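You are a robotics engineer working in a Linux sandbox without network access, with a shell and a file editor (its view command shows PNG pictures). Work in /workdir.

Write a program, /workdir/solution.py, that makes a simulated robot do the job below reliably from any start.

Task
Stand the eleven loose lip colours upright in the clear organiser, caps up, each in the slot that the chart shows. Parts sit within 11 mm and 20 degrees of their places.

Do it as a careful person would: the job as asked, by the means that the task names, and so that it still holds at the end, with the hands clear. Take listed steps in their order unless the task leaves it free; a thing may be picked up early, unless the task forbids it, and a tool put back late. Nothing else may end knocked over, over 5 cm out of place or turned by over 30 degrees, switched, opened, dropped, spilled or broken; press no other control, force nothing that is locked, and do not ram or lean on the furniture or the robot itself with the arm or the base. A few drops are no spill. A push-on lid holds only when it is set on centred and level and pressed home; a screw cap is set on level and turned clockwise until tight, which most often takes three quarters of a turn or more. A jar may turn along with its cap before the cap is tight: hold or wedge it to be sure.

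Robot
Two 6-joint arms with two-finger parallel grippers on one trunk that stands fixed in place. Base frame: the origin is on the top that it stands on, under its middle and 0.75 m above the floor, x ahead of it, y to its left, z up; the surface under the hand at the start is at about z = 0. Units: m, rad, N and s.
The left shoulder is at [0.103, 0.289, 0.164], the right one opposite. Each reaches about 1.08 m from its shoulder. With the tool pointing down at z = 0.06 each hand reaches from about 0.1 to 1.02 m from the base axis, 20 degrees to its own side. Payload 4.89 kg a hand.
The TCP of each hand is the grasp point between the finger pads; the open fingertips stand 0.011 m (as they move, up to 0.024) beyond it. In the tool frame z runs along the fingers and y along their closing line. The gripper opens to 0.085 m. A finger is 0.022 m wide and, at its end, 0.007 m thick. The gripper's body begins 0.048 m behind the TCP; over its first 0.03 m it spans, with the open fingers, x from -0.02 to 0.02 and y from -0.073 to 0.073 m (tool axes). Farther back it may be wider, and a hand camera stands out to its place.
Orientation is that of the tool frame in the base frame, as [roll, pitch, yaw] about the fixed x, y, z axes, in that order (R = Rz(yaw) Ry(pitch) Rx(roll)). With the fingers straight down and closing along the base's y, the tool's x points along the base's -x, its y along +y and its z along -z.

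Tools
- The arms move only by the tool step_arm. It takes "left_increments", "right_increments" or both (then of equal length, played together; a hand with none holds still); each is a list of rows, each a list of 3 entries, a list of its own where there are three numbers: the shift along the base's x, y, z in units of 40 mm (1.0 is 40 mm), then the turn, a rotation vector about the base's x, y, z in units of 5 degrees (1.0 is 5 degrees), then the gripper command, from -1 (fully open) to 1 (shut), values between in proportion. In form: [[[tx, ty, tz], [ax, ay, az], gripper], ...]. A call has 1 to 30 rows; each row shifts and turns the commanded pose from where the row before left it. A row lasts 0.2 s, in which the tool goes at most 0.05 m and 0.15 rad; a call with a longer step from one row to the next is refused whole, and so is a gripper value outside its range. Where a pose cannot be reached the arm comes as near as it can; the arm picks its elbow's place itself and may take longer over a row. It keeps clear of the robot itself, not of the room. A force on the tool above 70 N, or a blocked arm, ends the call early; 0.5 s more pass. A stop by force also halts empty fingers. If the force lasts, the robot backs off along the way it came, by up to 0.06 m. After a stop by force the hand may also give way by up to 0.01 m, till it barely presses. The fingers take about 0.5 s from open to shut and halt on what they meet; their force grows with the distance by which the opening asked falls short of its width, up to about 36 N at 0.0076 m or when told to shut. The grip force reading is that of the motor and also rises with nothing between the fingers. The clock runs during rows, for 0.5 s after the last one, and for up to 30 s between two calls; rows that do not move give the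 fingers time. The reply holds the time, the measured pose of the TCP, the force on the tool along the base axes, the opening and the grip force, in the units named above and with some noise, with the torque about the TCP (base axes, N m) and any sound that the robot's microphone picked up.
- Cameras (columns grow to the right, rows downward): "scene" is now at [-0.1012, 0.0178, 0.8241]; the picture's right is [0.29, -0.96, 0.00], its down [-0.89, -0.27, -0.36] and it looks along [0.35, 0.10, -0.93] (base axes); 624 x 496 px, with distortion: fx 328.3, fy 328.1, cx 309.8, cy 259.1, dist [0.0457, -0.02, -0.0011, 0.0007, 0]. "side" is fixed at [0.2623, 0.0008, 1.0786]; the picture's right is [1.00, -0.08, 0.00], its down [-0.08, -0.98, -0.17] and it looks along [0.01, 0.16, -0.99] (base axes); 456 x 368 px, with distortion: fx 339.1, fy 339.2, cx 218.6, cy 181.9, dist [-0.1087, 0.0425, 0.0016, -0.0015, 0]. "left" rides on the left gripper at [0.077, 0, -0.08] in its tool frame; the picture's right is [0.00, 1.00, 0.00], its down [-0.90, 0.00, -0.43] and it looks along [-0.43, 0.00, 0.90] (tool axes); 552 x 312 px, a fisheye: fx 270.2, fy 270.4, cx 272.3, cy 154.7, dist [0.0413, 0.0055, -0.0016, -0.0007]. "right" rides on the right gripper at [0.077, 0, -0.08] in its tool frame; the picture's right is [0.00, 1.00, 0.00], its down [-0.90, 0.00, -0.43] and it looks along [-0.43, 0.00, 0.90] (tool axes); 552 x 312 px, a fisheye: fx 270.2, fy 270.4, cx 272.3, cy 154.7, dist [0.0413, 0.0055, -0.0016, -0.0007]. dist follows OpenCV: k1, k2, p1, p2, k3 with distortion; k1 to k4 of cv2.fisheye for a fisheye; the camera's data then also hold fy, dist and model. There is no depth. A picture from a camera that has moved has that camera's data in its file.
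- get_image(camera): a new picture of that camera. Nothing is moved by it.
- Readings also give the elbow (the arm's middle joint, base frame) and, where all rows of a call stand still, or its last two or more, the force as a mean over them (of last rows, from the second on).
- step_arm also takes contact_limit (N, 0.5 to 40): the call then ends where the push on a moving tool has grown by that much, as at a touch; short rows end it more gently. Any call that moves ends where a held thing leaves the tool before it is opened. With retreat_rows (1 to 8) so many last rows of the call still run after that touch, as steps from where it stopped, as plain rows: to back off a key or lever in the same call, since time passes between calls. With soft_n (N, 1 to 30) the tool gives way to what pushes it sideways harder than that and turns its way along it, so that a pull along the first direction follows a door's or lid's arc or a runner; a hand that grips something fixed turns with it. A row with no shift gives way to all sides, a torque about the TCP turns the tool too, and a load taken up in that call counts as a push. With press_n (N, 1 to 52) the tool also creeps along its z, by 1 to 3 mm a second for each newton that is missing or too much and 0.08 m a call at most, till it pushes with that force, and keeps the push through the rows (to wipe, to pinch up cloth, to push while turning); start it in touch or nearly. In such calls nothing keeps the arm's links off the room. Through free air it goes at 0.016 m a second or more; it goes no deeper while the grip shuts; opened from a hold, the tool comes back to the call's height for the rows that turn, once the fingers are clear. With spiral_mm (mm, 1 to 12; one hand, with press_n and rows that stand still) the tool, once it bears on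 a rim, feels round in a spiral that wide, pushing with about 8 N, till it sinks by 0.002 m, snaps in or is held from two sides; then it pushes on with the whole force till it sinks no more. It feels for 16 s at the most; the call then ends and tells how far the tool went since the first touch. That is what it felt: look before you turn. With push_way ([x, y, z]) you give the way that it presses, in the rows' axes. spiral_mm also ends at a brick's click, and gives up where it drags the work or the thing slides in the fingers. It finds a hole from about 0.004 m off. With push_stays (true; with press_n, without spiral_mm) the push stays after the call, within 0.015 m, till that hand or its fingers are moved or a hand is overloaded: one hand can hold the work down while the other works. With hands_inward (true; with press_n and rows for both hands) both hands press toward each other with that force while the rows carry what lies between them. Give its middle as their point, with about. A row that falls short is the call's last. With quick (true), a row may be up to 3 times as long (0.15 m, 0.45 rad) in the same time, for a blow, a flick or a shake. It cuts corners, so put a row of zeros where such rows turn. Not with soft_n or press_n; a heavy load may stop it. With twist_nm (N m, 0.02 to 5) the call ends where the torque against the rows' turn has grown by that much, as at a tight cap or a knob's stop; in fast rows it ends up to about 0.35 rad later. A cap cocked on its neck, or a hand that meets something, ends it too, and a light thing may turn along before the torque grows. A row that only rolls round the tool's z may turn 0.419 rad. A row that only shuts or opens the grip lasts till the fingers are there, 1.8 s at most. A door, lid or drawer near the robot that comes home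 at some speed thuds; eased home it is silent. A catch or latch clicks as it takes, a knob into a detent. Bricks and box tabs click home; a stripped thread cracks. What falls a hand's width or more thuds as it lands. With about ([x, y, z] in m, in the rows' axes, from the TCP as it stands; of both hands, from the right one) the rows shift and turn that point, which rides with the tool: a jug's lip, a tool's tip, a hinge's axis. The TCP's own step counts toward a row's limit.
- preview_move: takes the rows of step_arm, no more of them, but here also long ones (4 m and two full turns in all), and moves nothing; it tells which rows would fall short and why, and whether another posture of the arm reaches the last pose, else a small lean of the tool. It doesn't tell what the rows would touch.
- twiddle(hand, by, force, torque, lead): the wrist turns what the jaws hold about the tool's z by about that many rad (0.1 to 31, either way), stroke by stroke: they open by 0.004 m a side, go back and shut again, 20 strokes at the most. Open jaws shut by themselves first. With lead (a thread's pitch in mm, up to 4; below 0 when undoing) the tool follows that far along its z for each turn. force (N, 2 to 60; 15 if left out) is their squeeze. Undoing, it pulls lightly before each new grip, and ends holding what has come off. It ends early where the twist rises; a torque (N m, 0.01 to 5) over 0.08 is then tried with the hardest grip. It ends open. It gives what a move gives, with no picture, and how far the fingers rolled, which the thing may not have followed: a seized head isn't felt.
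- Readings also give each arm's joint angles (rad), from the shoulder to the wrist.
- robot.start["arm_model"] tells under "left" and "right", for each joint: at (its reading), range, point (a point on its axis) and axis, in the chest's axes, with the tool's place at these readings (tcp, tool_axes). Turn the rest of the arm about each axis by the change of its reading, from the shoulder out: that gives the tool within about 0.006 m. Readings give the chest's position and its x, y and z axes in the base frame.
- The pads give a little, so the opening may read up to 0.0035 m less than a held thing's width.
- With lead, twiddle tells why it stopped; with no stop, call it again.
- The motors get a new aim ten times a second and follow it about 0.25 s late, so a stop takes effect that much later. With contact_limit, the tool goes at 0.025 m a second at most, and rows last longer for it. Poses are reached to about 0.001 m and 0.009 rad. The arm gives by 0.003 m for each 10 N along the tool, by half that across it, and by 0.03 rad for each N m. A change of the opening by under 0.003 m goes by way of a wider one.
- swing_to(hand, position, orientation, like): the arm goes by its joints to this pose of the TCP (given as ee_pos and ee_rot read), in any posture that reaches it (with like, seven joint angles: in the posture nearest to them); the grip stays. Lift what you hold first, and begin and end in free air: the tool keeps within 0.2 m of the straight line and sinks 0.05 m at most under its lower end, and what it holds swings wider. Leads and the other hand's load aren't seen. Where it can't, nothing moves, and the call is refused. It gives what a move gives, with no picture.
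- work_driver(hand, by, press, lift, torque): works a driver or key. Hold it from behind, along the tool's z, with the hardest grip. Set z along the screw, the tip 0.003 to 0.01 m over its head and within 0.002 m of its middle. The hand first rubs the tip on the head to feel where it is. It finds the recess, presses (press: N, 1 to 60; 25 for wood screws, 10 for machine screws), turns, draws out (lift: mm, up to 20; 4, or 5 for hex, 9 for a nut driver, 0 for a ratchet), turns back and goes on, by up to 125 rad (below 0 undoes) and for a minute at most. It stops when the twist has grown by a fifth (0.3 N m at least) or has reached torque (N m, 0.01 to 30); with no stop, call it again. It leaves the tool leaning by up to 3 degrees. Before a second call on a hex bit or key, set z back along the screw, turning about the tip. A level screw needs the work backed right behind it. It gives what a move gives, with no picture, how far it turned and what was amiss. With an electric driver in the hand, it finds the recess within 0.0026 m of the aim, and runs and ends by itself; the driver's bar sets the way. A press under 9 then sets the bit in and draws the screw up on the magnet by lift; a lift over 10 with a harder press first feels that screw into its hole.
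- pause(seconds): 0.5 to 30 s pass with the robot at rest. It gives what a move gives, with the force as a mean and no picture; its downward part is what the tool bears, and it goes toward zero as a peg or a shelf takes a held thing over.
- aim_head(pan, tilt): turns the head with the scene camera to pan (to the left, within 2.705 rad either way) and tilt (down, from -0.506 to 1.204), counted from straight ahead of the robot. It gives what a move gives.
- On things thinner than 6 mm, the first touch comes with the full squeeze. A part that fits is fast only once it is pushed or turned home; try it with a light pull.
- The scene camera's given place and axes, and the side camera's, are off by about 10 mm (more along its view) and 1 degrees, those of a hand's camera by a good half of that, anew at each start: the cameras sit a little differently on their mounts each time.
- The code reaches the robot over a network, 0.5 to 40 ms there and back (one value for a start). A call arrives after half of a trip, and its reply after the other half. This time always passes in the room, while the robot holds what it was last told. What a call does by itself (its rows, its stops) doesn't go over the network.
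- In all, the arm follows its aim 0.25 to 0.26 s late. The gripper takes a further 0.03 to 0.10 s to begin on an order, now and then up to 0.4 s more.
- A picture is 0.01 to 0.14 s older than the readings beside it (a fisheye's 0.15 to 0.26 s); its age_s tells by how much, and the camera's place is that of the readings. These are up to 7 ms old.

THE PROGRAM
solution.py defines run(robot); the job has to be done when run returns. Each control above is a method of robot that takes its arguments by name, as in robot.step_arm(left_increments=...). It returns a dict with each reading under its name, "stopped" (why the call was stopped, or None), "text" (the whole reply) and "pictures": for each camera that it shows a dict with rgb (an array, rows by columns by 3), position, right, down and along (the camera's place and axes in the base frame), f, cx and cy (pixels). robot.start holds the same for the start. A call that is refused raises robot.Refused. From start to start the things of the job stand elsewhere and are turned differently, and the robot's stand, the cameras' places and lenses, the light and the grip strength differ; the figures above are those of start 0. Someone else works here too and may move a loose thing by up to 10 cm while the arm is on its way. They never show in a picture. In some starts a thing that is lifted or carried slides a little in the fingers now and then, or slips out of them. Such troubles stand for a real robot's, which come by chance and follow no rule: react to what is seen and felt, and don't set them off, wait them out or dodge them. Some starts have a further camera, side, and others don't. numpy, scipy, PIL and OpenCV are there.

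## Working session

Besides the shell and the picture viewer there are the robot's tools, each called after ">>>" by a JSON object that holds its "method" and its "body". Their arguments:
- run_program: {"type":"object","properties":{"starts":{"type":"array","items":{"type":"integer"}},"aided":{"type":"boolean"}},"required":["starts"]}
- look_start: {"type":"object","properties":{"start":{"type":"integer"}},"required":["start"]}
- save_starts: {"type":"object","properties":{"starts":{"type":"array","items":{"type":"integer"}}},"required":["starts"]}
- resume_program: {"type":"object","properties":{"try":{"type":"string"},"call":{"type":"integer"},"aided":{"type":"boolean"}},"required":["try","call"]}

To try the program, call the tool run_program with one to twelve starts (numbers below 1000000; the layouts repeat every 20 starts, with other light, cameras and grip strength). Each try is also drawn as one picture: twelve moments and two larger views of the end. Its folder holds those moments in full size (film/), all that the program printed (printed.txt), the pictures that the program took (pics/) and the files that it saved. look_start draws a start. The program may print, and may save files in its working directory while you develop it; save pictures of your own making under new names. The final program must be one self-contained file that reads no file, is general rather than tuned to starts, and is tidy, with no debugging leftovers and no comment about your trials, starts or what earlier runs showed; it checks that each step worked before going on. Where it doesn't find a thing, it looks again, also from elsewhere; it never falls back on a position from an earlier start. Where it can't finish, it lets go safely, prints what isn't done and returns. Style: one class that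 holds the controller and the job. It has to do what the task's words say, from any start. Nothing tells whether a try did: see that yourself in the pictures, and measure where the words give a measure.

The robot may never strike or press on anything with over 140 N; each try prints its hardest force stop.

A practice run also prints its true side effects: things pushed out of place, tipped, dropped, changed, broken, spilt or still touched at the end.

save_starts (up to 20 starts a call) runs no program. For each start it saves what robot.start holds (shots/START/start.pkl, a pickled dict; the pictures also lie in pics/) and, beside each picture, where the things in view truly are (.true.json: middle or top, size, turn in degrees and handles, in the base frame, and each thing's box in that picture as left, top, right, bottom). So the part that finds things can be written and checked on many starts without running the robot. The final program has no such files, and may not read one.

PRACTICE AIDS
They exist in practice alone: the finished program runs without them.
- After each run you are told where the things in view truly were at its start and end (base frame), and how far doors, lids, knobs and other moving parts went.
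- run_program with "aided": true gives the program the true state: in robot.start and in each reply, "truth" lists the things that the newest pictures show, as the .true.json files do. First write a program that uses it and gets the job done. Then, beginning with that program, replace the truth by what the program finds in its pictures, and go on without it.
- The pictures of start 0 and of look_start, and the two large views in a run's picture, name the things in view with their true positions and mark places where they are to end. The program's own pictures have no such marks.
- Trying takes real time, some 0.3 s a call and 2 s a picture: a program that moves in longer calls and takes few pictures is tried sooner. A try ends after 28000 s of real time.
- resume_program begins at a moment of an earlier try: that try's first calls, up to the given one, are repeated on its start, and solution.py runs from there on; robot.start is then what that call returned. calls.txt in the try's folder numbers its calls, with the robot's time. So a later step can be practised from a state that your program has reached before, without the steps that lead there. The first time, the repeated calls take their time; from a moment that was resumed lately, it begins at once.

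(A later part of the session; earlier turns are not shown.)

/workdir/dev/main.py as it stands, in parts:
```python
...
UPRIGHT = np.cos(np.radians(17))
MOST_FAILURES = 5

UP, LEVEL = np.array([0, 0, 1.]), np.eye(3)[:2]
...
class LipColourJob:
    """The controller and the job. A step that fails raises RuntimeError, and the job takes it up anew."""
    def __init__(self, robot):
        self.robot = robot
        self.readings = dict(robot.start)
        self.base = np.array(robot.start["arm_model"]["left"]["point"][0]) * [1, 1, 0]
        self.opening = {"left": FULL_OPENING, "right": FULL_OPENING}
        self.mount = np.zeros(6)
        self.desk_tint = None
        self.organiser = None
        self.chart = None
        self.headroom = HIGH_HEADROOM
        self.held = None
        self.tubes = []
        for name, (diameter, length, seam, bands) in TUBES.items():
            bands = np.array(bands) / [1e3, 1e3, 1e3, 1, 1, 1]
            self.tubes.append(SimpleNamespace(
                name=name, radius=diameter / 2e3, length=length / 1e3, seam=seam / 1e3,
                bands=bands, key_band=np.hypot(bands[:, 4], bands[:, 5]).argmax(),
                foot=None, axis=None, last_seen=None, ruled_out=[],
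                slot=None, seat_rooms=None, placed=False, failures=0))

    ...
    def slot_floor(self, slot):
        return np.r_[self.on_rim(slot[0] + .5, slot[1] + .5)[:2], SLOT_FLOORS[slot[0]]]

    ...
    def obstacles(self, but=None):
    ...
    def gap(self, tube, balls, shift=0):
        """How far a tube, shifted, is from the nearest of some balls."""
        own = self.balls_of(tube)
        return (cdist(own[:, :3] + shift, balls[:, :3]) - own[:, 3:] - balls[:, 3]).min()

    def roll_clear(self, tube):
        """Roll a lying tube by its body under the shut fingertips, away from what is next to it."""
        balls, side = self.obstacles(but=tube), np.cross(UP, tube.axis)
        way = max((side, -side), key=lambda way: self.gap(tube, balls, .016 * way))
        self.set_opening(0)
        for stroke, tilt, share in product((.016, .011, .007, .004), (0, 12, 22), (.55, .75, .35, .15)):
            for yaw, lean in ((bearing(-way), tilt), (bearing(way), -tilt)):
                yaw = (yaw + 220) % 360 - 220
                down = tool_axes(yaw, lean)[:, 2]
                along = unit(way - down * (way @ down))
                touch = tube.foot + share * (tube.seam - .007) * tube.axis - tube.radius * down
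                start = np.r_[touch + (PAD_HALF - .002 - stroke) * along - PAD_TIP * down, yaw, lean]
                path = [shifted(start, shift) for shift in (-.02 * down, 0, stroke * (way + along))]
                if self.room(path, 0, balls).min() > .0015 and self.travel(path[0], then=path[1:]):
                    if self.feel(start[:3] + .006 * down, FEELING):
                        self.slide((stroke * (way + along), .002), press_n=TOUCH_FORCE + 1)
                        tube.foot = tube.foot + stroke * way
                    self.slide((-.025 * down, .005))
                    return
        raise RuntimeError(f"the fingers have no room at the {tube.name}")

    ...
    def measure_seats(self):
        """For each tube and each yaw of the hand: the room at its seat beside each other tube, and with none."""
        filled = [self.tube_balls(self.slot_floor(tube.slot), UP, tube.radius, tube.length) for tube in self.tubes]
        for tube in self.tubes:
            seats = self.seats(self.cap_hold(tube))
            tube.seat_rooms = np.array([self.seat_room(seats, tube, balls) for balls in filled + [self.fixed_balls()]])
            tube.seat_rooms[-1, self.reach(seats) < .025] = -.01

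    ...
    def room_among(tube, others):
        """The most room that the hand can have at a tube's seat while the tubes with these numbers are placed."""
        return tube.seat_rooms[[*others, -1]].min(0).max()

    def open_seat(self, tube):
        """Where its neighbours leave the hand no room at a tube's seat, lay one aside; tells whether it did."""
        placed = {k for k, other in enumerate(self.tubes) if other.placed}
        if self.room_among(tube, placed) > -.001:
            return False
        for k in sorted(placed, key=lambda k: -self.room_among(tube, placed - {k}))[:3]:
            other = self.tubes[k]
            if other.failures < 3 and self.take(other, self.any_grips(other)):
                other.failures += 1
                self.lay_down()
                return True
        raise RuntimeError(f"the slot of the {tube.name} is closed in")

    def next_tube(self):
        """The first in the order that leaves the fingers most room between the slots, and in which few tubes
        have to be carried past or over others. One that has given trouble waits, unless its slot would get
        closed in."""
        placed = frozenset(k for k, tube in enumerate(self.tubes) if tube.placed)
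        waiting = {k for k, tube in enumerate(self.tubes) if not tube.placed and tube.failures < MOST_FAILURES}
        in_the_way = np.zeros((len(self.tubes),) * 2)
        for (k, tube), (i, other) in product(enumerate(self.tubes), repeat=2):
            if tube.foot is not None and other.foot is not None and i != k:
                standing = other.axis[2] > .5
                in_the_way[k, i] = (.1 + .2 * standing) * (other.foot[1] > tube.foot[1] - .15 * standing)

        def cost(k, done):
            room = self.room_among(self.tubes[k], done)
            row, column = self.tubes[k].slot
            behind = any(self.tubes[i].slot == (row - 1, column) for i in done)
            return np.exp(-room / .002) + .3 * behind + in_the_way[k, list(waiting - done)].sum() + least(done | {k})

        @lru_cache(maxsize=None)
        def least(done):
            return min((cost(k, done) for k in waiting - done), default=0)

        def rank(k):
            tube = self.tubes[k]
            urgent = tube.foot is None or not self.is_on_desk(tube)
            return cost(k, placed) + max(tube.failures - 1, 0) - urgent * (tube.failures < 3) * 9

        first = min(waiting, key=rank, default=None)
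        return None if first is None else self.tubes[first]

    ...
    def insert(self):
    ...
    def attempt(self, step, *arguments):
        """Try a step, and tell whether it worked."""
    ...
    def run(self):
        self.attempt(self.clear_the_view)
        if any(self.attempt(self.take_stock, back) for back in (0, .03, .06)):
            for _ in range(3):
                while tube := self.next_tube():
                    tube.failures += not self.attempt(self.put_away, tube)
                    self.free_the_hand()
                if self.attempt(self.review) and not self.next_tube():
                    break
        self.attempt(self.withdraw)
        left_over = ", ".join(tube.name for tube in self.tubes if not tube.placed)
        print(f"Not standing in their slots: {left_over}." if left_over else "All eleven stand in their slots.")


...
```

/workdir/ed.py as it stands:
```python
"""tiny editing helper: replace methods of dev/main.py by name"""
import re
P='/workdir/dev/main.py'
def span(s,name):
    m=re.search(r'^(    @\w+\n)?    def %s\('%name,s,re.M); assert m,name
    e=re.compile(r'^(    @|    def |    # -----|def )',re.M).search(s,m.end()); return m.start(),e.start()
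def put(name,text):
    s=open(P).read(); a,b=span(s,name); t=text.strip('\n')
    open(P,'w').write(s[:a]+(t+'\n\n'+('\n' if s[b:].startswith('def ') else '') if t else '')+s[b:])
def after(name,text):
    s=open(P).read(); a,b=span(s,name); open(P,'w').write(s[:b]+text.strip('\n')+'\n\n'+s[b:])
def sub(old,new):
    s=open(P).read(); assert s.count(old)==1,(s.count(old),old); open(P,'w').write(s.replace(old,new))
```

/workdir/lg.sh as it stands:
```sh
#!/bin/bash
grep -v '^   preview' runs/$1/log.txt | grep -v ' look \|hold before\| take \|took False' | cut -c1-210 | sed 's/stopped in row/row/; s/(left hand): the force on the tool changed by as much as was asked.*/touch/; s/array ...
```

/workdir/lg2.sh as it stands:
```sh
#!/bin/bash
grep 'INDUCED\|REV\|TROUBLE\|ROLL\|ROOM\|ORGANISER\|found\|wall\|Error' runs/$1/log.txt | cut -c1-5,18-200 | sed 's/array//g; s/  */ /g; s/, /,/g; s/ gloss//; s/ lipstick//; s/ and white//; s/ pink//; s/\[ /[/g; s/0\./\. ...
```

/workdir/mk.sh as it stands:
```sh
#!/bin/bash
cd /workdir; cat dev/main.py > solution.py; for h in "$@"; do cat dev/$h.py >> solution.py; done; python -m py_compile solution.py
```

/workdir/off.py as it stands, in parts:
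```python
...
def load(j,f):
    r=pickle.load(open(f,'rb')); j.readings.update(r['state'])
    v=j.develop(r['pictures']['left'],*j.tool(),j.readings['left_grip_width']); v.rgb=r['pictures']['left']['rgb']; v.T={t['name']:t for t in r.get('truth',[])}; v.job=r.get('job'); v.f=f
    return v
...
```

```bash
cd /workdir && ./lg.sh 026_start37 | grep -n 'black' | cut -c1-200; ./lg.sh 026_start37 | sed -n '/^ 184/,/^ 223/p' | cut -c1-200;  ./lg.sh 026_start37 | sed -n '/^ 82/,$p' | cut -c1-200 | head -40
```

```text
4: 36 60.3 164 black lipstick (0,0) [-0.8 0. 0. ]
33: 116 193.7 393 inspect black lipstick (([ 0.248,-0.029,0. ]),([0.,0.,1.])) true [-38,87,14] t0 err [-0.8,0.0,0.0]
35: 124 201.6 413 inspect black lipstick (([ 0.249,-0.028,0. ]),([0.,0.,1.])) true [-38,87,14] t0 err [-0.2,0.9,0.0]
38: 133 214.2 435 INDUCED black lipstick 1 4
39: 135 217.2 441 TROUBLE the black lipstick left the fingers
40: 135 217.2 441 search ['black lipstick']
42: 160 239.6 498 REV black lipstick desk true [-16,65,14] t0 err [-0.3,0.5,0.0]
43: 160 239.6 498 found black lipstick true [-16,65,14] t0 err [-0.3,0.5,0.0]
44: 160 239.6 498 review 2 black lipstick
45: 184 271.4 566 REV black lipstick desk true [-16,65,14] t0 err [-0.6,0.7,0.0]
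46: 184 271.4 566 inspect black lipstick (([ 0.27,-0.05,0. ]),([0.,0.,1.])) true [-16,65,14] t0 err [-0.6,0.7,0.0]
205: 832 1239.8 1970 inspect black lipstick (([0.373,0.039,0.01 ]),([-0.03,1. ,0. ])) true [86,168,10] t90 err [-0.0,0.9,-0.5]
206: 832 1239.8 1970 MAKE ROOM black lipstick
207: 832 1239.8 1970 ROLL black lipstick [0.373 0.039 0.01 ] [-0.03 1. 0. ]
213: 843 1263.1 1998 inspect black lipstick (([0.388,0.041,0.01 ]),([-0.01,1. ,0. ])) true [101,171,10] t90 err [-0.2,-0.1,-0.5]
214: 843 1263.1 2000 MAKE ROOM black lipstick
215: 843 1263.1 2000 ROLL black lipstick [0.388 0.041 0.01 ] [-0.01 1. 0. ]
219: 854 1285.2 2032 inspect black lipstick (([0.393,0.041,0.01 ]),([-0.04,1. ,0. ])) true [105,171,10] t90 err [0.2,0.1,-0.5]
220: 854 1285.2 2032 MAKE ROOM black lipstick
221: 854 1285.2 2032 ROLL black lipstick [0.393 0.041 0.01 ] [-0.04 1. 0. ]
222: 855 1287.1 2035 TROUBLE the fingers have no room at the black lipstick
223: 859 1290.9 2041 inspect black lipstick (([0.393,0.042,0.01 ]),([-0.04,1. ,0. ])) true [105,171,10] t90 err [0.4,0.6,-0.5]
224: 859 1290.9 2042 MAKE ROOM black lipstick
225: 859 1290.9 2042 ROLL black lipstick [0.393 0.042 0.01 ] [-0.04 1. 0. ]
226: 860 1293.0 2045 TROUBLE the fingers have no room at the black lipstick
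227: 864 1297.2 2053 inspect black lipstick (([0.392,0.041,0.01 ]),([-0.02,1. ,0. ])) true [105,171,10] t90 err [-0.2,-0.1,-0.5]
228: 864 1297.2 2054 MAKE ROOM black lipstick
229: 864 1297.2 2054 ROLL black lipstick [0.392 0.041 0.01 ] [-0.02 1. 0. ]
230: 865 1299.6 2057 TROUBLE the fingers have no room at the black lipstick
 184 271.4 566 REV black lipstick desk true [-16,65,14] t0 err [-0.6,0.7,0.0]
 184 271.4 566 inspect black lipstick (([ 0.27,-0.05,0. ]),([0.,0.,1.])) true [-16,65,14] t0 err [-0.6,0.7,0.0]
 189 291.2 590 took True [0.254,-0.046,0.07,-15.389,44.92] w 0.0193
 stop 193 [0.3362,0.1077,0.0281] [-0.3,-0.5,-0.5] row 4 touch
 195 304.6 610 laid [0.336,0.108,0.058,90.103,-45.206]
 199 311.0 619 inspect mauve gloss (([0.219,0.071,0.008]),([-0.97,0.23,0. ])) true [-104,195,8] t90 err [0.7,0.1,-0.5]
 204 317.3 624 took True [0.17,0.082,0.025,-13.498,0.115] w 0.0149
 stop 208 [0.2663,0.1241,0.025] [0.1,-0.9,0.2] row 4 touch
 210 328.9 637 laid [0.266,0.124,0.055,-124.996,-0.115]
 215 339.3 648 inspect mauve gloss (([0.237,0.081,0.008]),([0.56,0.83,0. ])) true [-28,229,8] t90 err [-1.1,-1.7,-0.5]
 220 344.3 652 took True [0.294,0.165,0.025,56.012,-45.092] w 0.0155
 221 344.3 654 INDUCED mauve gloss 20 22
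 223 351.2 660 TROUBLE the mauve gloss left the fingers
 824 1227.7 1952 lowered [0.311,-0.192,0.103,40.084,44.977] foot off [ 0.1 0.1 -0.8] axis [-0.008 -0. 1. ] F [0.2,-0.4,0.6]
 828 1232.0 1959 placed lilac gloss true [40,-63,44] t0 err [-1.0,-1.6,0.0]
 832 1239.8 1970 inspect black lipstick (([0.373,0.039,0.01 ]),([-0.03,1. ,0. ])) true [86,168,10] t90 err [-0.0,0.9,-0.5]
 832 1239.8 1970 MAKE ROOM black lipstick
 832 1239.8 1970 ROLL black lipstick [0.373 0.039 0.01 ] [-0.03 1. 0. ]
 stop 836 [0.3669,0.049,0.0433] [-0.3,-0.7,0.0] row 17 touch
 stop 837 [0.367,0.0493,0.0433] [0.7,0.1,0.8] row 3 touch
 stop 838 [0.3985,0.0513,0.0434] [-0.4,-0.6,4.2] ['heard: pop']
 stop 839 [0.3982,0.052,0.0671] [0.3,0.2,-0.8] ['heard: snap']
 839 1256.7 1989 rolled [0.389 0.039 0.01 ] [0.398,0.052,0.067,1.925,-0.172]
 843 1263.1 1998 inspect black lipstick (([0.388,0.041,0.01 ]),([-0.01,1. ,0. ])) true [101,171,10] t90 err [-0.2,-0.1,-0.5]
 843 1263.1 2000 MAKE ROOM black lipstick
 843 1263.1 2000 ROLL black lipstick [0.388 0.041 0.01 ] [-0.01 1. 0. ]
 stop 847 [0.3917,0.0511,0.0433] [-0.1,0.0,0.7] row 15 touch
 stop 848 [0.3917,0.0511,0.0433] [1.4,0.5,0.2] row 2 touch
 850 1278.3 2022 rolled [0.392 0.041 0.01 ] [0.399,0.051,0.067,0.779,-0.0]
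 854 1285.2 2032 inspect black lipstick (([0.393,0.041,0.01 ]),([-0.04,1. ,0. ])) true [105,171,10] t90 err [0.2,0.1,-0.5]
 854 1285.2 2032 MAKE ROOM black lipstick
 854 1285.2 2032 ROLL black lipstick [0.393 0.041 0.01 ] [-0.04 1. 0. ]
 855 1287.1 2035 TROUBLE the fingers have no room at the black lipstick
 859 1290.9 2041 inspect black lipstick (([0.393,0.042,0.01 ]),([-0.04,1. ,0. ])) true [105,171,10] t90 err [0.4,0.6,-0.5]
 859 1290.9 2042 MAKE ROOM black lipstick
 859 1290.9 2042 ROLL black lipstick [0.393 0.042 0.01 ] [-0.04 1. 0. ]
 860 1293.0 2045 TROUBLE the fingers have no room at the black lipstick
 864 1297.2 2053 inspect black lipstick (([0.392,0.041,0.01 ]),([-0.02,1. ,0. ])) true [105,171,10] t90 err [-0.2,-0.1,-0.5]
 864 1297.2 2054 MAKE ROOM black lipstick
 864 1297.2 2054 ROLL black lipstick [0.392 0.041 0.01 ] [-0.02 1. 0. ]
 865 1299.6 2057 TROUBLE the fingers have no room at the black lipstick
 865 1299.6 2057 review 11 None
 891 1332.4 2110 end; previews 174
```

```bash
cd /workdir && cat > tmp/s34.py <<'E'
import sys,pickle,glob,re; sys.path.insert(0,'/workdir/dev')
import numpy as np
from main import *
np.set_printoptions(linewidth=200,precision=1,suppress=True)
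for d in sorted(glob.glob('runs/02[36]_*')):
    f=sorted(glob.glob(d+'/state_*.pk'),key=lambda f:int(re.findall(r'(\d+)\.pk',f)[0]))[0]
    st=pickle.load(open(f,'rb'))
    j=LipColourJob.__new__(LipColourJob); j.__dict__.update(st)
    out=[]
    while t:=j.next_tube():
        placed={k for k,o in enumerate(j.tubes) if o.placed}
        out.append('%s %.1f'%(t.name[:3],j.room_among(t,placed)*1e3)); t.placed=True; t.foot=j.slot_floor(t.slot); t.axis=UP
    print(d[-11:],' '.join(out))
E
python tmp/s34.py
```

```text
Traceback (most recent call last):
  File "/workdir/tmp/s34.py", line 10, in <module>
    while t:=j.next_tube():
             ~~~~~~~~~~~^^
  File "/workdir/dev/main.py", line 1331, in next_tube
    first = min(waiting, key=rank, default=None)
  File "/workdir/dev/main.py", line 1329, in rank
    return cost(k, placed) + max(tube.failures - 1, 0) - urgent * (tube.failures < 3) * 9
           ~~~~^^^^^^^^^^^
  File "/workdir/dev/main.py", line 1317, in cost
    room = self.room_among(self.tubes[k], done)
  File "/workdir/dev/main.py", line 1289, in room_among
    return tube.seat_rooms[[*others, -1]].min(0).max()
           ^^^^^^^^^^^^^^^
AttributeError: 'types.SimpleNamespace' object has no attribute 'seat_rooms'
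```

```bash
cd /workdir && cat > tmp/s37.py <<'E'
import sys,pickle,glob,re; sys.path.insert(0,'/workdir/dev')
import numpy as np
last=None
for f in sorted(glob.glob('runs/026_start37/[0-9]*.pkl')):
    r=pickle.load(open(f,'rb'))
    T={t['name']:t for t in r.get('truth',[])}
    b=T.get('black lipstick')
    if b:
        c=np.round(b['centre'],3)
        if last is None or np.abs(c-last).max()>.002: print(f.split('/')[-1],c,b['yaw'],b['tilt'],r['state']['clock'], r['job']['tubes']['black lipstick'][0])
        last=c; lastf=f
E
python tmp/s37.py; sed -i "s#runs/02\[36\]_\*#runs/026_*#" tmp/s34.py; python tmp/s34.py
```

```text
001_x_<genexpr>.pkl [ 0.249 -0.029  0.014] 34.0 0 15.6 None
021_black_<genexpr>.pkl [ 0.259 -0.05   0.05 ] 44.0 1 214.2 [ 2.48759131e-01 -2.81103742e-02  9.99999084e-13]
022_rev01_<genexpr>.pkl [ 0.271 -0.051  0.014] 49.0 0 222.9 None
034_mauve_<genexpr>.pkl [0.338 0.052 0.01 ] -179.0 90 311.0 [0.33650991 0.03994118 0.0095    ]
044_search_<genexpr>.pkl [0.373 0.052 0.01 ] 1.0 90 434.1 [0.33850782 0.03695561 0.0095    ]
123_black_<genexpr>.pkl [0.388 0.055 0.01 ] -173.0 90 1263.1 [0.38943318 0.0393835  0.0095    ]
124_black_<genexpr>.pkl [0.392 0.055 0.01 ] -179.0 90 1285.2 [0.39202856 0.04095698 0.0095    ]
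026_start19 red 27.6 mau 10.4 yel 15.1 ros 3.7 pal 5.9 bla 11.4 gre 2.1 che 9.4 cor 2.3 nud 8.5 lil 1.3
026_start33 red 27.7 bla 24.1 ros 11.0 mau 3.6 cor 3.1 pal 4.1 yel 3.0 gre 2.2 che 9.3 nud 8.6 lil 1.5
026_start36 red 27.7 ros 11.0 bla 24.1 mau 3.6 cor 3.1 pal 4.2 yel 3.0 gre 2.2 che 9.3 nud 8.6 lil 1.4
026_start37 red 27.7 ros 11.0 bla 24.1 mau 3.6 cor 3.1 pal 4.2 yel 3.0 gre 2.2 che 9.3 nud 8.6 lil 1.4
026_start38 red 27.6 ros 11.0 bla 24.1 mau 3.6 cor 3.1 pal 4.3 yel 2.9 gre 2.2 che 9.3 nud 8.5 lil 1.4
026_start39 red 27.7 ros 11.0 bla 24.1 mau 3.6 cor 3.1 pal 4.2 yel 3.0 gre 2.2 che 9.3 nud 8.6 lil 1.4
```

```bash
cd /workdir && cat > tmp/e6.py <<'E'
import sys; sys.path.insert(0,'/workdir')
from ed import *
sub("slot=None, seat_rooms=None, placed=False, failures=0))","slot=None, seat_rooms=None, placed=False, stuck=False, failures=0))")
sub("""        if self.room_among(tube, placed) > -.001:
""","""        if self.room_among(tube, placed) > 0:
""")
sub("""        have to be carried past or over others. One that has given trouble waits, unless its slot would get
        closed in.\"\"\"""","""        have to be carried past or over others. One that keeps giving trouble waits, unless its slot would get
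        closed in.\"\"\"""")
sub("""            return np.exp(-room / .002) + .3 * behind + in_the_way[k, list(waiting - done)].sum() + least(done | {k})
""","""            passed = in_the_way[k, list(waiting - done)].sum()
            return np.exp(-room / .002) + 3 * (room <= 0) + .3 * behind + passed + least(done | {k})
""")
sub("""            return cost(k, placed) + max(tube.failures - 1, 0) - urgent * (tube.failures < 3) * 9
""","""            return cost(k, placed) + tube.stuck * (tube.failures - 1) - urgent * (tube.failures < 3) * 9
""")
sub("""                    tube.failures += not self.attempt(self.put_away, tube)
""","""                    tube.stuck = not self.attempt(self.put_away, tube)
                    tube.failures += tube.stuck
""")
sub("MOST_FAILURES = 5","MOST_FAILURES = 6")
sub("""        \"\"\"Roll a lying tube by its body under the shut fingertips, away from what is next to it.\"\"\"
        balls, side = self.obstacles(but=tube), np.cross(UP, tube.axis)
        way = max((side, -side), key=lambda way: self.gap(tube, balls, .016 * way))
""","""        \"\"\"Roll a lying tube by its body under the shut fingertips, away from what is next to it and the chart.\"\"\"
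        balls, side = self.obstacles(but=tube), np.cross(UP, tube.axis)
        from_chart = self.chart[0] - (tube.foot + tube.length / 2 * tube.axis)[0]
        way = max((side, -side), key=lambda way: min(self.gap(tube, balls, .016 * way), .03)
                  + min(from_chart - .016 * way[0], .075))
""")
E
python tmp/e6.py; cat > tmp/s34.py <<'E'
import sys,pickle,glob,re; sys.path.insert(0,'/workdir/dev')
import numpy as np
from main import *
np.set_printoptions(linewidth=200,precision=1,suppress=True)
done=set()
for d in sorted(glob.glob('runs/0*_*'),reverse=True):
    lay=int(d.split('start')[1])%20
    fs=sorted(glob.glob(d+'/state_*.pk'),key=lambda f:int(re.findall(r'(\d+)\.pk',f)[0]))
    if not fs or lay in done: continue
    st=pickle.load(open(fs[0],'rb'))
    j=LipColourJob.__new__(LipColourJob); j.__dict__.update(st)
    done.add(lay)
    for t in j.tubes: t.stuck=False; t.failures=0
    j.measure_seats()
    out=[]
    while t:=j.next_tube():
        placed={k for k,o in enumerate(j.tubes) if o.placed}
        out.append('%s %.1f'%(t.name[:3],j.room_among(t,placed)*1e3)); t.placed=True; t.foot=j.slot_floor(t.slot); t.axis=UP
    print(lay,np.round(j.organiser[:3]*[1e3,1e3,1]),round((j.chart[0]-j.organiser[0])*1e3),' '.join(out))
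print(sorted(done))
E
python tmp/s34.py
```

```text
19 [ 336. -165.    1.] 139 red 27.7 ros 11.0 bla 24.1 mau 3.6 cor 3.1 pal 4.2 yel 3.0 gre 2.2 che 9.3 nud 8.6 lil 1.4
18 [ 336. -116.    1.] 143 red 27.6 ros 11.0 bla 24.1 mau 3.6 cor 3.1 pal 4.3 yel 2.9 gre 2.2 che 9.3 nud 8.5 lil 1.4
17 [ 287. -116.    1.] 144 red 27.7 ros 11.0 bla 24.1 mau 3.6 cor 3.1 pal 4.2 yel 3.0 gre 2.2 che 9.3 nud 8.6 lil 1.4
16 [ 336. -115.    1.] 122 red 27.7 ros 11.0 bla 24.1 mau 3.6 cor 3.1 pal 4.2 yel 3.0 gre 2.2 che 9.3 nud 8.6 lil 1.4
13 [ 336. -165.    0.] 132 red 27.7 bla 24.1 ros 11.0 mau 3.6 cor 3.1 pal 4.1 yel 3.0 gre 2.2 che 9.3 nud 8.6 lil 1.5
15 [ 336. -116.    1.] 136 red 27.6 ros 11.0 bla 24.1 mau 3.5 cor 3.1 pal 4.3 yel 2.9 gre 2.2 che 9.4 nud 8.5 lil 1.4
14 [ 287. -165.    1.] 132 red 27.7 ros 11.0 bla 24.1 mau 3.6 cor 3.1 pal 4.2 yel 3.0 gre 2.2 che 9.3 nud 8.6 lil 1.4
12 [ 336. -115.    1.] 136 red 27.7 ros 11.0 bla 24.1 mau 3.6 cor 3.1 pal 4.2 yel 3.0 gre 2.2 che 9.3 nud 8.6 lil 1.4
11 [286. -66.   1.] 140 red 27.7 ros 11.0 bla 24.1 mau 3.6 cor 3.1 pal 4.2 yel 3.0 gre 2.2 che 9.3 nud 8.6 lil 1.4
5 [ 336. -165.    0.] 149 red 27.7 ros 11.1 bla 24.1 mau 3.6 cor 3.0 pal 4.0 yel 3.1 gre 2.3 che 9.4 nud 8.6 lil 1.5
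1 [286. -66.   1.] 153 red 27.7 ros 11.0 bla 24.1 mau 3.6 cor 3.1 pal 4.2 yel 3.0 gre 2.2 che 9.3 nud 8.6 lil 1.4
10 [ 336. -115.    0.] 151 red 27.7 ros 11.0 bla 24.1 mau 3.6 cor 3.0 pal 4.1 yel 3.1 gre 2.3 che 9.3 nud 8.6 lil 1.5
0 [336. -65.   0.] 143 red 27.7 ros 11.1 bla 24.1 mau 3.6 cor 3.0 pal 4.0 yel 3.1 gre 2.3 che 9.4 nud 8.6 lil 1.5
9 [ 336. -166.    0.] 140 red 27.7 ros 11.0 bla 24.1 mau 3.6 cor 3.0 pal 4.1 yel 3.1 gre 2.3 che 9.3 nud 8.6 lil 1.5
8 [ 336. -165.    1.] 136 red 27.7 ros 11.0 bla 24.1 mau 3.6 cor 3.1 pal 4.2 yel 3.0 gre 2.2 che 9.3 nud 8.6 lil 1.4
7 [ 336. -116.    0.] 135 red 27.7 ros 11.0 bla 24.1 mau 3.6 cor 3.1 pal 4.1 yel 3.0 gre 2.2 che 9.3 nud 8.6 lil 1.5
6 [ 336. -115.    0.] 144 red 27.7 ros 11.1 bla 24.1 mau 3.6 cor 3.0 pal 4.1 yel 3.1 gre 2.3 che 9.3 nud 8.6 lil 1.5
4 [ 336. -115.    0.] 140 red 27.7 bla 24.1 ros 11.0 mau 3.6 cor 3.0 pal 4.1 yel 3.1 gre 2.3 che 9.3 nud 8.6 lil 1.5
3 [ 286. -115.    1.] 140 red 27.7 ros 11.0 bla 24.1 mau 3.6 cor 3.1 pal 4.2 yel 3.0 gre 2.2 che 9.3 nud 8.6 lil 1.4
2 [ 336. -115.    1.] 146 red 27.7 ros 11.0 bla 24.1 mau 3.6 cor 3.1 pal 4.1 yel 3.0 gre 2.2 che 9.3 nud 8.6 lil 1.4
[0, 1, 2, 3, 4, 5, 6, 7, 8, 9, 10, 11, 12, 13, 14, 15, 16, 17, 18, 19]
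```

```bash
cd /workdir && cp dev/main.py dev/v8.py && ./mk.sh hbase hrun hdrop && awk 'length>120' dev/main.py | wc -l
```

```text
0
```

>>> {"method": "run_program", "body": {"starts": [33,37,40,42,44,46], "aided": true}}

```text
start 33: the program ran to its end; ended at 1282 s after 852 calls; force stops 0; side effects: none; picture: runs/027_start33/film.png
truly, at the start (base frame, m): slim nude lip gloss middle [0.245, -0.166, 0.007], turned -90.0 degrees; coral lip gloss middle [0.248, -0.249, 0.007], turned -93.0 degrees; spare mauve lip gloss middle [0.231, 0.041, 0.008], turned -80.0 degrees; rose lip gloss middle [0.252, 0.103, 0.007], turned -100.0 degrees; grey lip gloss middle [0.245, -0.024, 0.008], turned -104.0 degrees; lilac lip gloss middle [0.231, -0.31, 0.008], turned -93.0 degrees; black lipstick middle [0.311, -0.05, 0.014], turned -167.0 degrees; blush pink lip gloss middle [0.23, -0.207, 0.009], turned -98.0 degrees; yellow lip gloss middle [0.237, 0.161, 0.011], turned -91.0 degrees; spare cherry lip gloss middle [0.239, -0.114, 0.008], turned -111.0 degrees; red and white lipstick middle [0.399, 0.129, 0.015], turned -137.0 degrees; lilac highlighter pen cap middle [0.57, 0.215, 0.123], turned -58.0 degrees; white and lime pen button middle [0.614, 0.263, 0.166], slid to -0.0 (shut 0.0, open 0.005); grey-capped pen cap middle [0.557, 0.226, 0.119], turned -59.0 degrees; green-capped pen cap middle [0.552, 0.242, 0.123], turned -59.0 degrees; gold pen cap middle [0.618, 0.246, 0.148], turned -59.0 degrees
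truly, at the end (base frame, m): slim nude lip gloss middle [0.375, -0.101, 0.05], turned 76.0 degrees; coral lip gloss middle [0.373, -0.126, 0.042], turned 54.0 degrees; spare mauve lip gloss middle [0.37, -0.153, 0.045], turned 57.0 degrees; rose lip gloss middle [0.375, -0.177, 0.043], turned 65.0 degrees; grey lip gloss middle [0.38, -0.203, 0.047], turned 124.0 degrees; lilac lip gloss middle [0.377, -0.231, 0.044], turned 95.0 degrees; black lipstick middle [0.349, -0.101, 0.017], turned -172.0 degrees; blush pink lip gloss middle [0.348, -0.126, 0.033], turned 177.0 degrees; yellow lip gloss middle [0.348, -0.152, 0.032], turned 134.0 degrees; spare cherry lip gloss middle [0.348, -0.206, 0.04], turned 70.0 degrees; red and white lipstick middle [0.349, -0.23, 0.018], turned -157.0 degrees; slim nude lip gloss wand middle [0.375, -0.101, 0.079], turned 76.0 degrees; beige square lip gloss wand middle [0.427, -0.1, 0.103], turned -90.0 degrees; plum lip gloss wand middle [0.427, -0.122, 0.103], turned -90.0 degrees; square dusty pink lip gloss wand middle [0.401, -0.101, 0.079], turned -90.0 degrees; coral lip gloss wand middle [0.373, -0.126, 0.067], turned 54.0 degrees
truly, parts that move: white and lime pen button slides from 0 (shut) to 5 (open) mm: -0 at the start, -0 to -0 on the way, -0 at the end
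Not standing in their slots: grey gloss.
troubles 10 clock 1282.0 real 2380

start 37: the program ran to its end; ended at 1351 s after 902 calls; force stops 0; side effects: none; picture: runs/027_start37/film.png
truly, at the start (base frame, m): slim nude lip gloss middle [0.187, -0.105, 0.007], turned -92.0 degrees; coral lip gloss middle [0.214, -0.203, 0.007], turned -88.0 degrees; spare mauve lip gloss middle [0.183, 0.079, 0.008], turned -103.0 degrees; rose lip gloss middle [0.195, 0.172, 0.007], turned -90.0 degrees; grey lip gloss middle [0.234, 0.028, 0.008], turned -89.0 degrees; lilac lip gloss middle [0.211, -0.261, 0.008], turned -85.0 degrees; black lipstick middle [0.249, -0.029, 0.014], turned 34.0 degrees; blush pink lip gloss middle [0.191, -0.163, 0.009], turned -82.0 degrees; yellow lip gloss middle [0.184, 0.21, 0.011], turned -85.0 degrees; spare cherry lip gloss middle [0.194, -0.069, 0.008], turned -93.0 degrees; red and white lipstick middle [0.222, 0.131, 0.015], turned -39.0 degrees; grey-blue click pen button middle [0.548, 0.326, 0.168], slid to -0.0 (shut 0.0, open 0.005); white and lime pen button middle [0.564, 0.313, 0.166], slid to -0.0 (shut 0.0, open 0.005); mint pen cap middle [0.516, 0.321, 0.13], turned -59.0 degrees; green-capped pen cap middle [0.502, 0.292, 0.123], turned -59.0 degrees; gold pen cap middle [0.568, 0.296, 0.148], turned -59.0 degrees
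truly, at the end (base frame, m): slim nude lip gloss middle [0.324, -0.05, 0.05], turned -151.0 degrees; coral lip gloss middle [0.324, -0.075, 0.042], turned -36.0 degrees; spare mauve lip gloss middle [0.326, -0.101, 0.045], turned 54.0 degrees; rose lip gloss middle [0.324, -0.126, 0.043], turned 88.0 degrees; grey lip gloss middle [0.326, -0.155, 0.03], turned 125.0 degrees; lilac lip gloss middle [0.326, -0.18, 0.044], turned 108.0 degrees; black lipstick middle [0.299, -0.05, 0.017], turned 18.0 degrees; blush pink lip gloss middle [0.299, -0.076, 0.033], turned -75.0 degrees; yellow lip gloss middle [0.299, -0.102, 0.032], turned 81.0 degrees; spare cherry lip gloss middle [0.299, -0.155, 0.04], turned 69.0 degrees; red and white lipstick middle [0.298, -0.181, 0.018], turned -74.0 degrees; slim nude lip gloss wand middle [0.324, -0.05, 0.079], turned -151.0 degrees; beige square lip gloss wand middle [0.377, -0.05, 0.103], turned -90.0 degrees; plum lip gloss wand middle [0.377, -0.072, 0.103], turned -90.0 degrees; square dusty pink lip gloss wand middle [0.351, -0.051, 0.079], turned -90.0 degrees; dark teal lip gloss wand middle [0.377, -0.097, 0.103], turned -90.0 degrees
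truly, parts that move: grey-blue click pen button slides from 0 (shut) to 5 (open) mm: -0 at the start, -0 to -0 on the way, -0 at the end; white and lime pen button slides from 0 (shut) to 5 (open) mm: -0 at the start, -0 to -0 on the way, -0 at the end
All eleven stand in their slots.
troubles 9 clock 1351.0 real 2323

start 40: the program ran to its end; ended at 1706 s after 1257 calls; force stops 0; side effects: gloss rosette was pushed out of place; picture: runs/027_start40/film.png
truly, at the start (base frame, m): slim nude lip gloss middle [0.263, -0.059, 0.007], turned -83.0 degrees; coral lip gloss middle [0.273, -0.154, 0.007], turned -78.0 degrees; spare mauve lip gloss middle [0.226, 0.137, 0.008], turned -103.0 degrees; rose lip gloss middle [0.243, 0.231, 0.007], turned -79.0 degrees; grey lip gloss middle [0.273, 0.089, 0.008], turned -81.0 degrees; lilac lip gloss middle [0.226, -0.218, 0.008], turned -109.0 degrees; black lipstick middle [0.215, 0.032, 0.014], turned 130.0 degrees; blush pink lip gloss middle [0.244, -0.101, 0.009], turned -89.0 degrees; yellow lip gloss middle [0.23, 0.285, 0.011], turned -98.0 degrees; spare cherry lip gloss middle [0.258, -0.014, 0.008], turned -83.0 degrees; red and white lipstick middle [0.336, 0.19, 0.015], turned -33.0 degrees; grey-blue click pen button middle [0.598, 0.376, 0.168], slid to -0.0 (shut 0.0, open 0.005); white and lime pen button middle [0.614, 0.363, 0.166], slid to -0.0 (shut 0.0, open 0.005); lamp head middle [0.55, 0.67, 0.153], turned to -0.1 degrees (shut -15.0, open 50.0); mint pen cap middle [0.566, 0.371, 0.13], turned -59.0 degrees; white charger plug middle [0.573, 0.544, 0.087], turned -131.0 degrees
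truly, at the end (base frame, m): slim nude lip gloss middle [0.379, 0.003, 0.05], turned 80.0 degrees; coral lip gloss middle [0.384, -0.024, 0.042], turned 61.0 degrees; spare mauve lip gloss middle [0.384, -0.051, 0.045], turned -28.0 degrees; rose lip gloss middle [0.393, -0.07, 0.041], turned 82.0 degrees; grey lip gloss middle [0.372, 0.1, 0.008], turned 180.0 degrees; lilac lip gloss middle [0.396, -0.128, 0.044], turned 131.0 degrees; black lipstick middle [0.353, -0.001, 0.017], turned -103.0 degrees; blush pink lip gloss middle [0.358, -0.027, 0.033], turned 122.0 degrees; yellow lip gloss middle [0.361, -0.055, 0.032], turned 141.0 degrees; spare cherry lip gloss middle [0.365, -0.106, 0.04], turned 76.0 degrees; red and white lipstick middle [0.369, -0.131, 0.018], turned -78.0 degrees; slim nude lip gloss wand middle [0.379, 0.003, 0.079], turned 80.0 degrees; beige square lip gloss wand middle [0.431, 0.005, 0.103], turned -84.0 degrees; plum lip gloss wand middle [0.434, -0.017, 0.103], turned -84.0 degrees; square dusty pink lip gloss wand middle [0.405, 0.003, 0.079], turned -84.0 degrees; square mauve-pink lip gloss wand middle [0.408, -0.022, 0.078], turned -83.0 degrees
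truly, parts that move: grey-blue click pen button slides from 0 (shut) to 5 (open) mm: -0 at the start, -0 to -0 on the way, -0 at the end; white and lime pen button slides from 0 (shut) to 5 (open) mm: -0 at the start, -0 to -0 on the way, -0 at the end; lamp head turns from -15 (shut) to 50 (open) degrees: -0.1 at the start, -0.1 to -0.1 on the way, -0.1 at the end
Not standing in their slots: grey gloss.
troubles 14 clock 1706.3 real 3331

start 42: the program ran to its end; ended at 1008 s after 688 calls; force stops 0; side effects: none; picture: runs/027_start42/film.png
truly, at the start (base frame, m): slim nude lip gloss middle [0.262, -0.115, 0.007], turned -87.0 degrees; coral lip gloss middle [0.255, -0.215, 0.007], turned -90.0 degrees; spare mauve lip gloss middle [0.24, 0.082, 0.008], turned -96.0 degrees; rose lip gloss middle [0.228, 0.172, 0.007], turned -92.0 degrees; grey lip gloss middle [0.284, 0.026, 0.008], turned -102.0 degrees; lilac lip gloss middle [0.251, -0.26, 0.008], turned -97.0 degrees; black lipstick middle [0.241, -0.024, 0.014], turned 109.0 degrees; blush pink lip gloss middle [0.272, -0.157, 0.009], turned -97.0 degrees; yellow lip gloss middle [0.222, 0.224, 0.011], turned -92.0 degrees; spare cherry lip gloss middle [0.261, -0.079, 0.008], turned -96.0 degrees; red and white lipstick middle [0.318, 0.208, 0.015], turned 109.0 degrees; grey-blue click pen button middle [0.598, 0.327, 0.168], slid to -0.0 (shut 0.0, open 0.005); green-capped pen cap middle [0.552, 0.292, 0.123], turned -59.0 degrees; white and lime pen button middle [0.614, 0.313, 0.166], slid to -0.0 (shut 0.0, open 0.005); lilac highlighter pen cap middle [0.57, 0.265, 0.123], turned -58.0 degrees; grey-capped pen cap middle [0.556, 0.276, 0.119], turned -59.0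 degrees
truly, at the end (base frame, m): slim nude lip gloss middle [0.374, -0.05, 0.05], turned 77.0 degrees; coral lip gloss middle [0.374, -0.076, 0.042], turned 60.0 degrees; spare mauve lip gloss middle [0.375, -0.102, 0.045], turned 92.0 degrees; rose lip gloss middle [0.376, -0.129, 0.043], turned 145.0 degrees; grey lip gloss middle [0.375, -0.156, 0.03], turned 126.0 degrees; lilac lip gloss middle [0.376, -0.18, 0.044], turned -95.0 degrees; black lipstick middle [0.349, -0.052, 0.017], turned 119.0 degrees; blush pink lip gloss middle [0.35, -0.078, 0.033], turned 136.0 degrees; yellow lip gloss middle [0.351, -0.104, 0.032], turned 136.0 degrees; spare cherry lip gloss middle [0.349, -0.155, 0.04], turned 70.0 degrees; red and white lipstick middle [0.351, -0.181, 0.018], turned 59.0 degrees; slim nude lip gloss wand middle [0.373, -0.05, 0.079], turned 77.0 degrees; beige square lip gloss wand middle [0.427, -0.051, 0.103], turned -90.0 degrees; plum lip gloss wand middle [0.427, -0.072, 0.103], turned -90.0 degrees; square dusty pink lip gloss wand middle [0.401, -0.051, 0.079], turned -90.0 degrees; dark teal lip gloss wand middle [0.427, -0.097, 0.103], turned -90.0 degrees
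truly, parts that move: grey-blue click pen button slides from 0 (shut) to 5 (open) mm: -0 at the start, -0 to -0 on the way, -0 at the end; white and lime pen button slides from 0 (shut) to 5 (open) mm: -0 at the start, -0 to -0 on the way, -0 at the end
All eleven stand in their slots.
troubles 3 clock 1008.4 real 1841

start 44: the program ran to its end; ended at 2381 s after 1504 calls; force stops 0; side effects: gloss coral/cap was dropped, not set down; picture: runs/027_start44/film.png
truly, at the start (base frame, m): slim nude lip gloss middle [0.266, -0.113, 0.007], turned -88.0 degrees; coral lip gloss middle [0.228, -0.204, 0.007], turned -85.0 degrees; spare mauve lip gloss middle [0.234, 0.082, 0.008], turned -108.0 degrees; rose lip gloss middle [0.232, 0.151, 0.007], turned -121.0 degrees; grey lip gloss middle [0.277, 0.031, 0.008], turned -95.0 degrees; lilac lip gloss middle [0.269, -0.256, 0.008], turned -100.0 degrees; black lipstick middle [0.266, -0.014, 0.014], turned -157.0 degrees; blush pink lip gloss middle [0.251, -0.16, 0.009], turned -86.0 degrees; yellow lip gloss middle [0.24, 0.239, 0.011], turned -87.0 degrees; spare cherry lip gloss middle [0.248, -0.064, 0.008], turned -90.0 degrees; red and white lipstick middle [0.35, 0.132, 0.015], turned 19.0 degrees; green-capped pen cap middle [0.552, 0.292, 0.123], turned -59.0 degrees; white and lime pen button middle [0.614, 0.313, 0.166], slid to -0.0 (shut 0.0, open 0.005); mint pen cap middle [0.566, 0.321, 0.13], turned -59.0 degrees; grey-capped pen cap middle [0.557, 0.276, 0.119], turned -59.0 degrees; lilac highlighter pen cap middle [0.57, 0.265, 0.123], turned -58.0 degrees
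truly, at the end (base frame, m): slim nude lip gloss middle [0.373, -0.05, 0.05], turned -89.0 degrees; coral lip gloss middle [0.375, -0.077, 0.042], turned 59.0 degrees; spare mauve lip gloss middle [0.375, -0.102, 0.045], turned 56.0 degrees; rose lip gloss middle [0.375, -0.13, 0.043], turned 102.0 degrees; grey lip gloss middle [0.376, -0.154, 0.03], turned 124.0 degrees; lilac lip gloss middle [0.377, -0.179, 0.044], turned -95.0 degrees; black lipstick middle [0.348, -0.05, 0.017], turned -168.0 degrees; blush pink lip gloss middle [0.348, -0.077, 0.033], turned 135.0 degrees; yellow lip gloss middle [0.35, -0.103, 0.032], turned 133.0 degrees; spare cherry lip gloss middle [0.351, -0.145, 0.038], turned 85.0 degrees; red and white lipstick middle [0.353, -0.182, 0.018], turned 74.0 degrees; slim nude lip gloss wand middle [0.373, -0.05, 0.079], turned -89.0 degrees; beige square lip gloss wand middle [0.427, -0.051, 0.103], turned -90.0 degrees; plum lip gloss wand middle [0.427, -0.072, 0.103], turned -90.0 degrees; square dusty pink lip gloss wand middle [0.401, -0.051, 0.079], turned -90.0 degrees; dark teal lip gloss wand middle [0.427, -0.097, 0.103], turned -90.0 degrees
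truly, parts that move: white and lime pen button slides from 0 (shut) to 5 (open) mm: -0 at the start, -0 to -0 on the way, -0 at the end
Not standing in their slots: coral gloss, cherry gloss.
troubles 18 clock 2381.1 real 4182

start 46: the program ran to its end; ended at 1677 s after 1143 calls; force stops 0; side effects: none; picture: runs/027_start46/film.png
truly, at the start (base frame, m): slim nude lip gloss middle [0.256, -0.11, 0.007], turned -91.0 degrees; coral lip gloss middle [0.227, -0.2, 0.007], turned -88.0 degrees; spare mauve lip gloss middle [0.255, 0.089, 0.008], turned -94.0 degrees; rose lip gloss middle [0.245, 0.158, 0.007], turned -93.0 degrees; grey lip gloss middle [0.29, 0.025, 0.008], turned -89.0 degrees; lilac lip gloss middle [0.267, -0.248, 0.008], turned -91.0 degrees; black lipstick middle [0.232, -0.021, 0.014], turned -176.0 degrees; blush pink lip gloss middle [0.283, -0.153, 0.009], turned -86.0 degrees; yellow lip gloss middle [0.236, 0.221, 0.011], turned -83.0 degrees; spare cherry lip gloss middle [0.225, -0.071, 0.008], turned -83.0 degrees; red and white lipstick middle [0.418, 0.249, 0.015], turned -104.0 degrees; grey-blue click pen button middle [0.598, 0.326, 0.168], slid to -0.0 (shut 0.0, open 0.005); white and lime pen button middle [0.614, 0.313, 0.166], slid to -0.0 (shut 0.0, open 0.005); gold pen cap middle [0.618, 0.296, 0.148], turned -59.0 degrees; mint pen cap middle [0.566, 0.321, 0.13], turned -59.0 degrees; short black pen cap middle [0.581, 0.325, 0.123], turned -58.0 degrees
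truly, at the end (base frame, m): slim nude lip gloss middle [0.373, -0.052, 0.05], turned 166.0 degrees; coral lip gloss middle [0.374, -0.076, 0.042], turned 62.0 degrees; spare mauve lip gloss middle [0.374, -0.103, 0.045], turned 92.0 degrees; rose lip gloss middle [0.377, -0.128, 0.043], turned 178.0 degrees; grey lip gloss middle [0.374, -0.155, 0.03], turned 169.0 degrees; lilac lip gloss middle [0.386, 0.114, 0.008], turned -1.0 degrees; black lipstick middle [0.346, -0.052, 0.017], turned -166.0 degrees; blush pink lip gloss middle [0.348, -0.078, 0.033], turned 158.0 degrees; yellow lip gloss middle [0.35, -0.105, 0.032], turned 59.0 degrees; spare cherry lip gloss middle [0.35, -0.155, 0.04], turned 71.0 degrees; red and white lipstick middle [0.351, -0.182, 0.018], turned -151.0 degrees; slim nude lip gloss wand middle [0.373, -0.052, 0.079], turned 166.0 degrees; beige square lip gloss wand middle [0.426, -0.051, 0.103], turned -89.0 degrees; plum lip gloss wand middle [0.427, -0.073, 0.103], turned -89.0 degrees; square dusty pink lip gloss wand middle [0.4, -0.052, 0.079], turned -89.0 degrees; dark teal lip gloss wand middle [0.427, -0.098, 0.103], turned -89.0 degrees
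truly, parts that move: grey-blue click pen button slides from 0 (shut) to 5 (open) mm: -0 at the start, -0 to -0 on the way, -0 at the end; white and lime pen button slides from 0 (shut) to 5 (open) mm: -0 at the start, -0 to -0 on the way, -0 at the end
Not standing in their slots: lilac gloss.
troubles 13 clock 1677.1 real 2945
```

```bash
cd /workdir; for s in 33 40; do echo "== $s"; ./lg2.sh 027_start$s; done
```

```text
== 33
 98 ! pale is not where it was
 102 found pale true [-106,-41,9] t90 err [-1.9,-4.2,.0]
 131 INDUCED pale 4 5
 133 ! pale left fingers
 158 REV pale off true [23,41,40] t47 err [-1.9,.4,.9]
 158 found pale true [23,41,40] t47 err [-1.9,.4,.9]
 182 REV pale off true [23,41,40] t47 err [-1.2,.5,.6]
 263 INDUCED mauve 2 4
 265 ! mauve left fingers
 290 REV mauve desk true [-79,18,8] t90 err [-2.5,.9,-.5]
 290 found mauve true [-79,18,8] t90 err [-2.5,.9,-.5]
 314 REV mauve desk true [-79,18,8] t90 err [-2.5,.4,-.5]
 486 INDUCED grey 3 5
 488 ! grey left fingers
 513 REV grey off true [37,-37,50] t17 err [1.7,-1.1,-.1]
 513 found grey true [37,-37,50] t17 err [1.7,-1.1,-.1]
 537 REV grey off true [37,-37,50] t17 err [6.9,-2.3,-1.9]
 545 ! fingers did not get hold of grey
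 569 REV grey off true [37,-37,50] t17 err [1.1,-.7,-.3]
 577 ! fingers did not get hold of grey
 587 INDUCED nude 14 22
 589 ! nude left fingers
 614 REV grey off true [44,-37,47] t24 err [-1.6,-.3,.9]
 614 REV nude desk true [-35,80,7] t90 err [.1,.5,-.5]
 614 found nude true [-35,80,7] t90 err [.1,.5,-.5]
 638 REV grey off true [44,-37,47] t24 err [-1.0,-.4,.2]
 638 REV nude desk true [-35,80,7] t90 err [-.3,.6,-.5]
 697 MAKE ROOM grey
 697 ! fingers have no room at grey
 721 ! fingers have no room at grey
 745 REV grey off true [44,-37,47] t24 err [-.3,-.3,-.1]
 745 ! fingers have no room at grey
== 40
 126 INDUCED black 2 4
 128 ! black left fingers
 153 REV black desk true [-52,83,10] t90 err [-.4,.3,-.5]
 153 found black true [-52,83,10] t90 err [-.4,.3,-.5]
 181 ! black left fingers
 206 REV black lost missing; true [-3,208,10] t90
 210 found black true [-3,208,10] t90 err [.7,-1.3,-.5]
 281 INDUCED mauve 1 5
 283 ! mauve left fingers
 308 REV rose PLACED true [28,-11,40] t31 err [1.6,-1.5,3.0]
 308 REV mauve off true [-19,22,20] t68 err [-.7,-.1,1.3]
 308 found mauve true [-19,22,20] t68 err [-.7,-.1,1.3]
 332 REV mauve off true [-19,22,20] t68 err [-2.1,-.9,-1.6]
 436 INDUCED pale 14 18
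 438 ! pale left fingers
 463 REV pale desk true [-1,99,9] t90 err [-3.0,-1.2,.0]
 463 REV rose PLACED true [43,-6,41] t27 err [-4.4,-6.5,2.0]
 463 found pale true [-1,99,9] t90 err [-3.0,-1.2,.0]
 487 REV pale desk true [-1,99,9] t90 err [-2.4,-1.4,.0]
 625 ! grey does not go into its slot
 681 ! grey does not go into its slot
 772 ! grey does not go into its slot
 791 ORGANISER [.0021 -.001 .926 .]
 829 ! grey does not go into its slot
 848 ORGANISER [2.6000e-03 7.0000e-04 1.0329e+00 .0000e+00]
 893 ! grey does not go into its slot
 912 ORGANISER [4.6000e-03 -1.6000e-03 2.3407e+00 .0000e+00]
 951 ! grey does not go into its slot
 967 INDUCED lilac 6 15
 969 ! lilac left fingers
 974 found lilac true [-82,-8,8] t89 err [.6,-.5,1.0]
1041 ! lilac does not go into its slot
1078 ORGANISER [1.900e-03 1.000e-04 7.798e-01 .000e+00]
1083 INDUCED cherry 1 8
1085 ! cherry left fingers
1110 REV rose PLACED true [44,-2,41] t28 err [-4.1,-6.9,2.0]
1110 REV cherry PLACED true [16,-38,40] t0 err [.6,.6,-.5]
1110 found cherry PLACED true [16,-38,40] t0 err [.6,.6,-.5]
1174 ! lilac does not go into its slot
1255 REV rose PLACED true [45,-2,41] t28 err [-5.1,-6.9,2.0]
```

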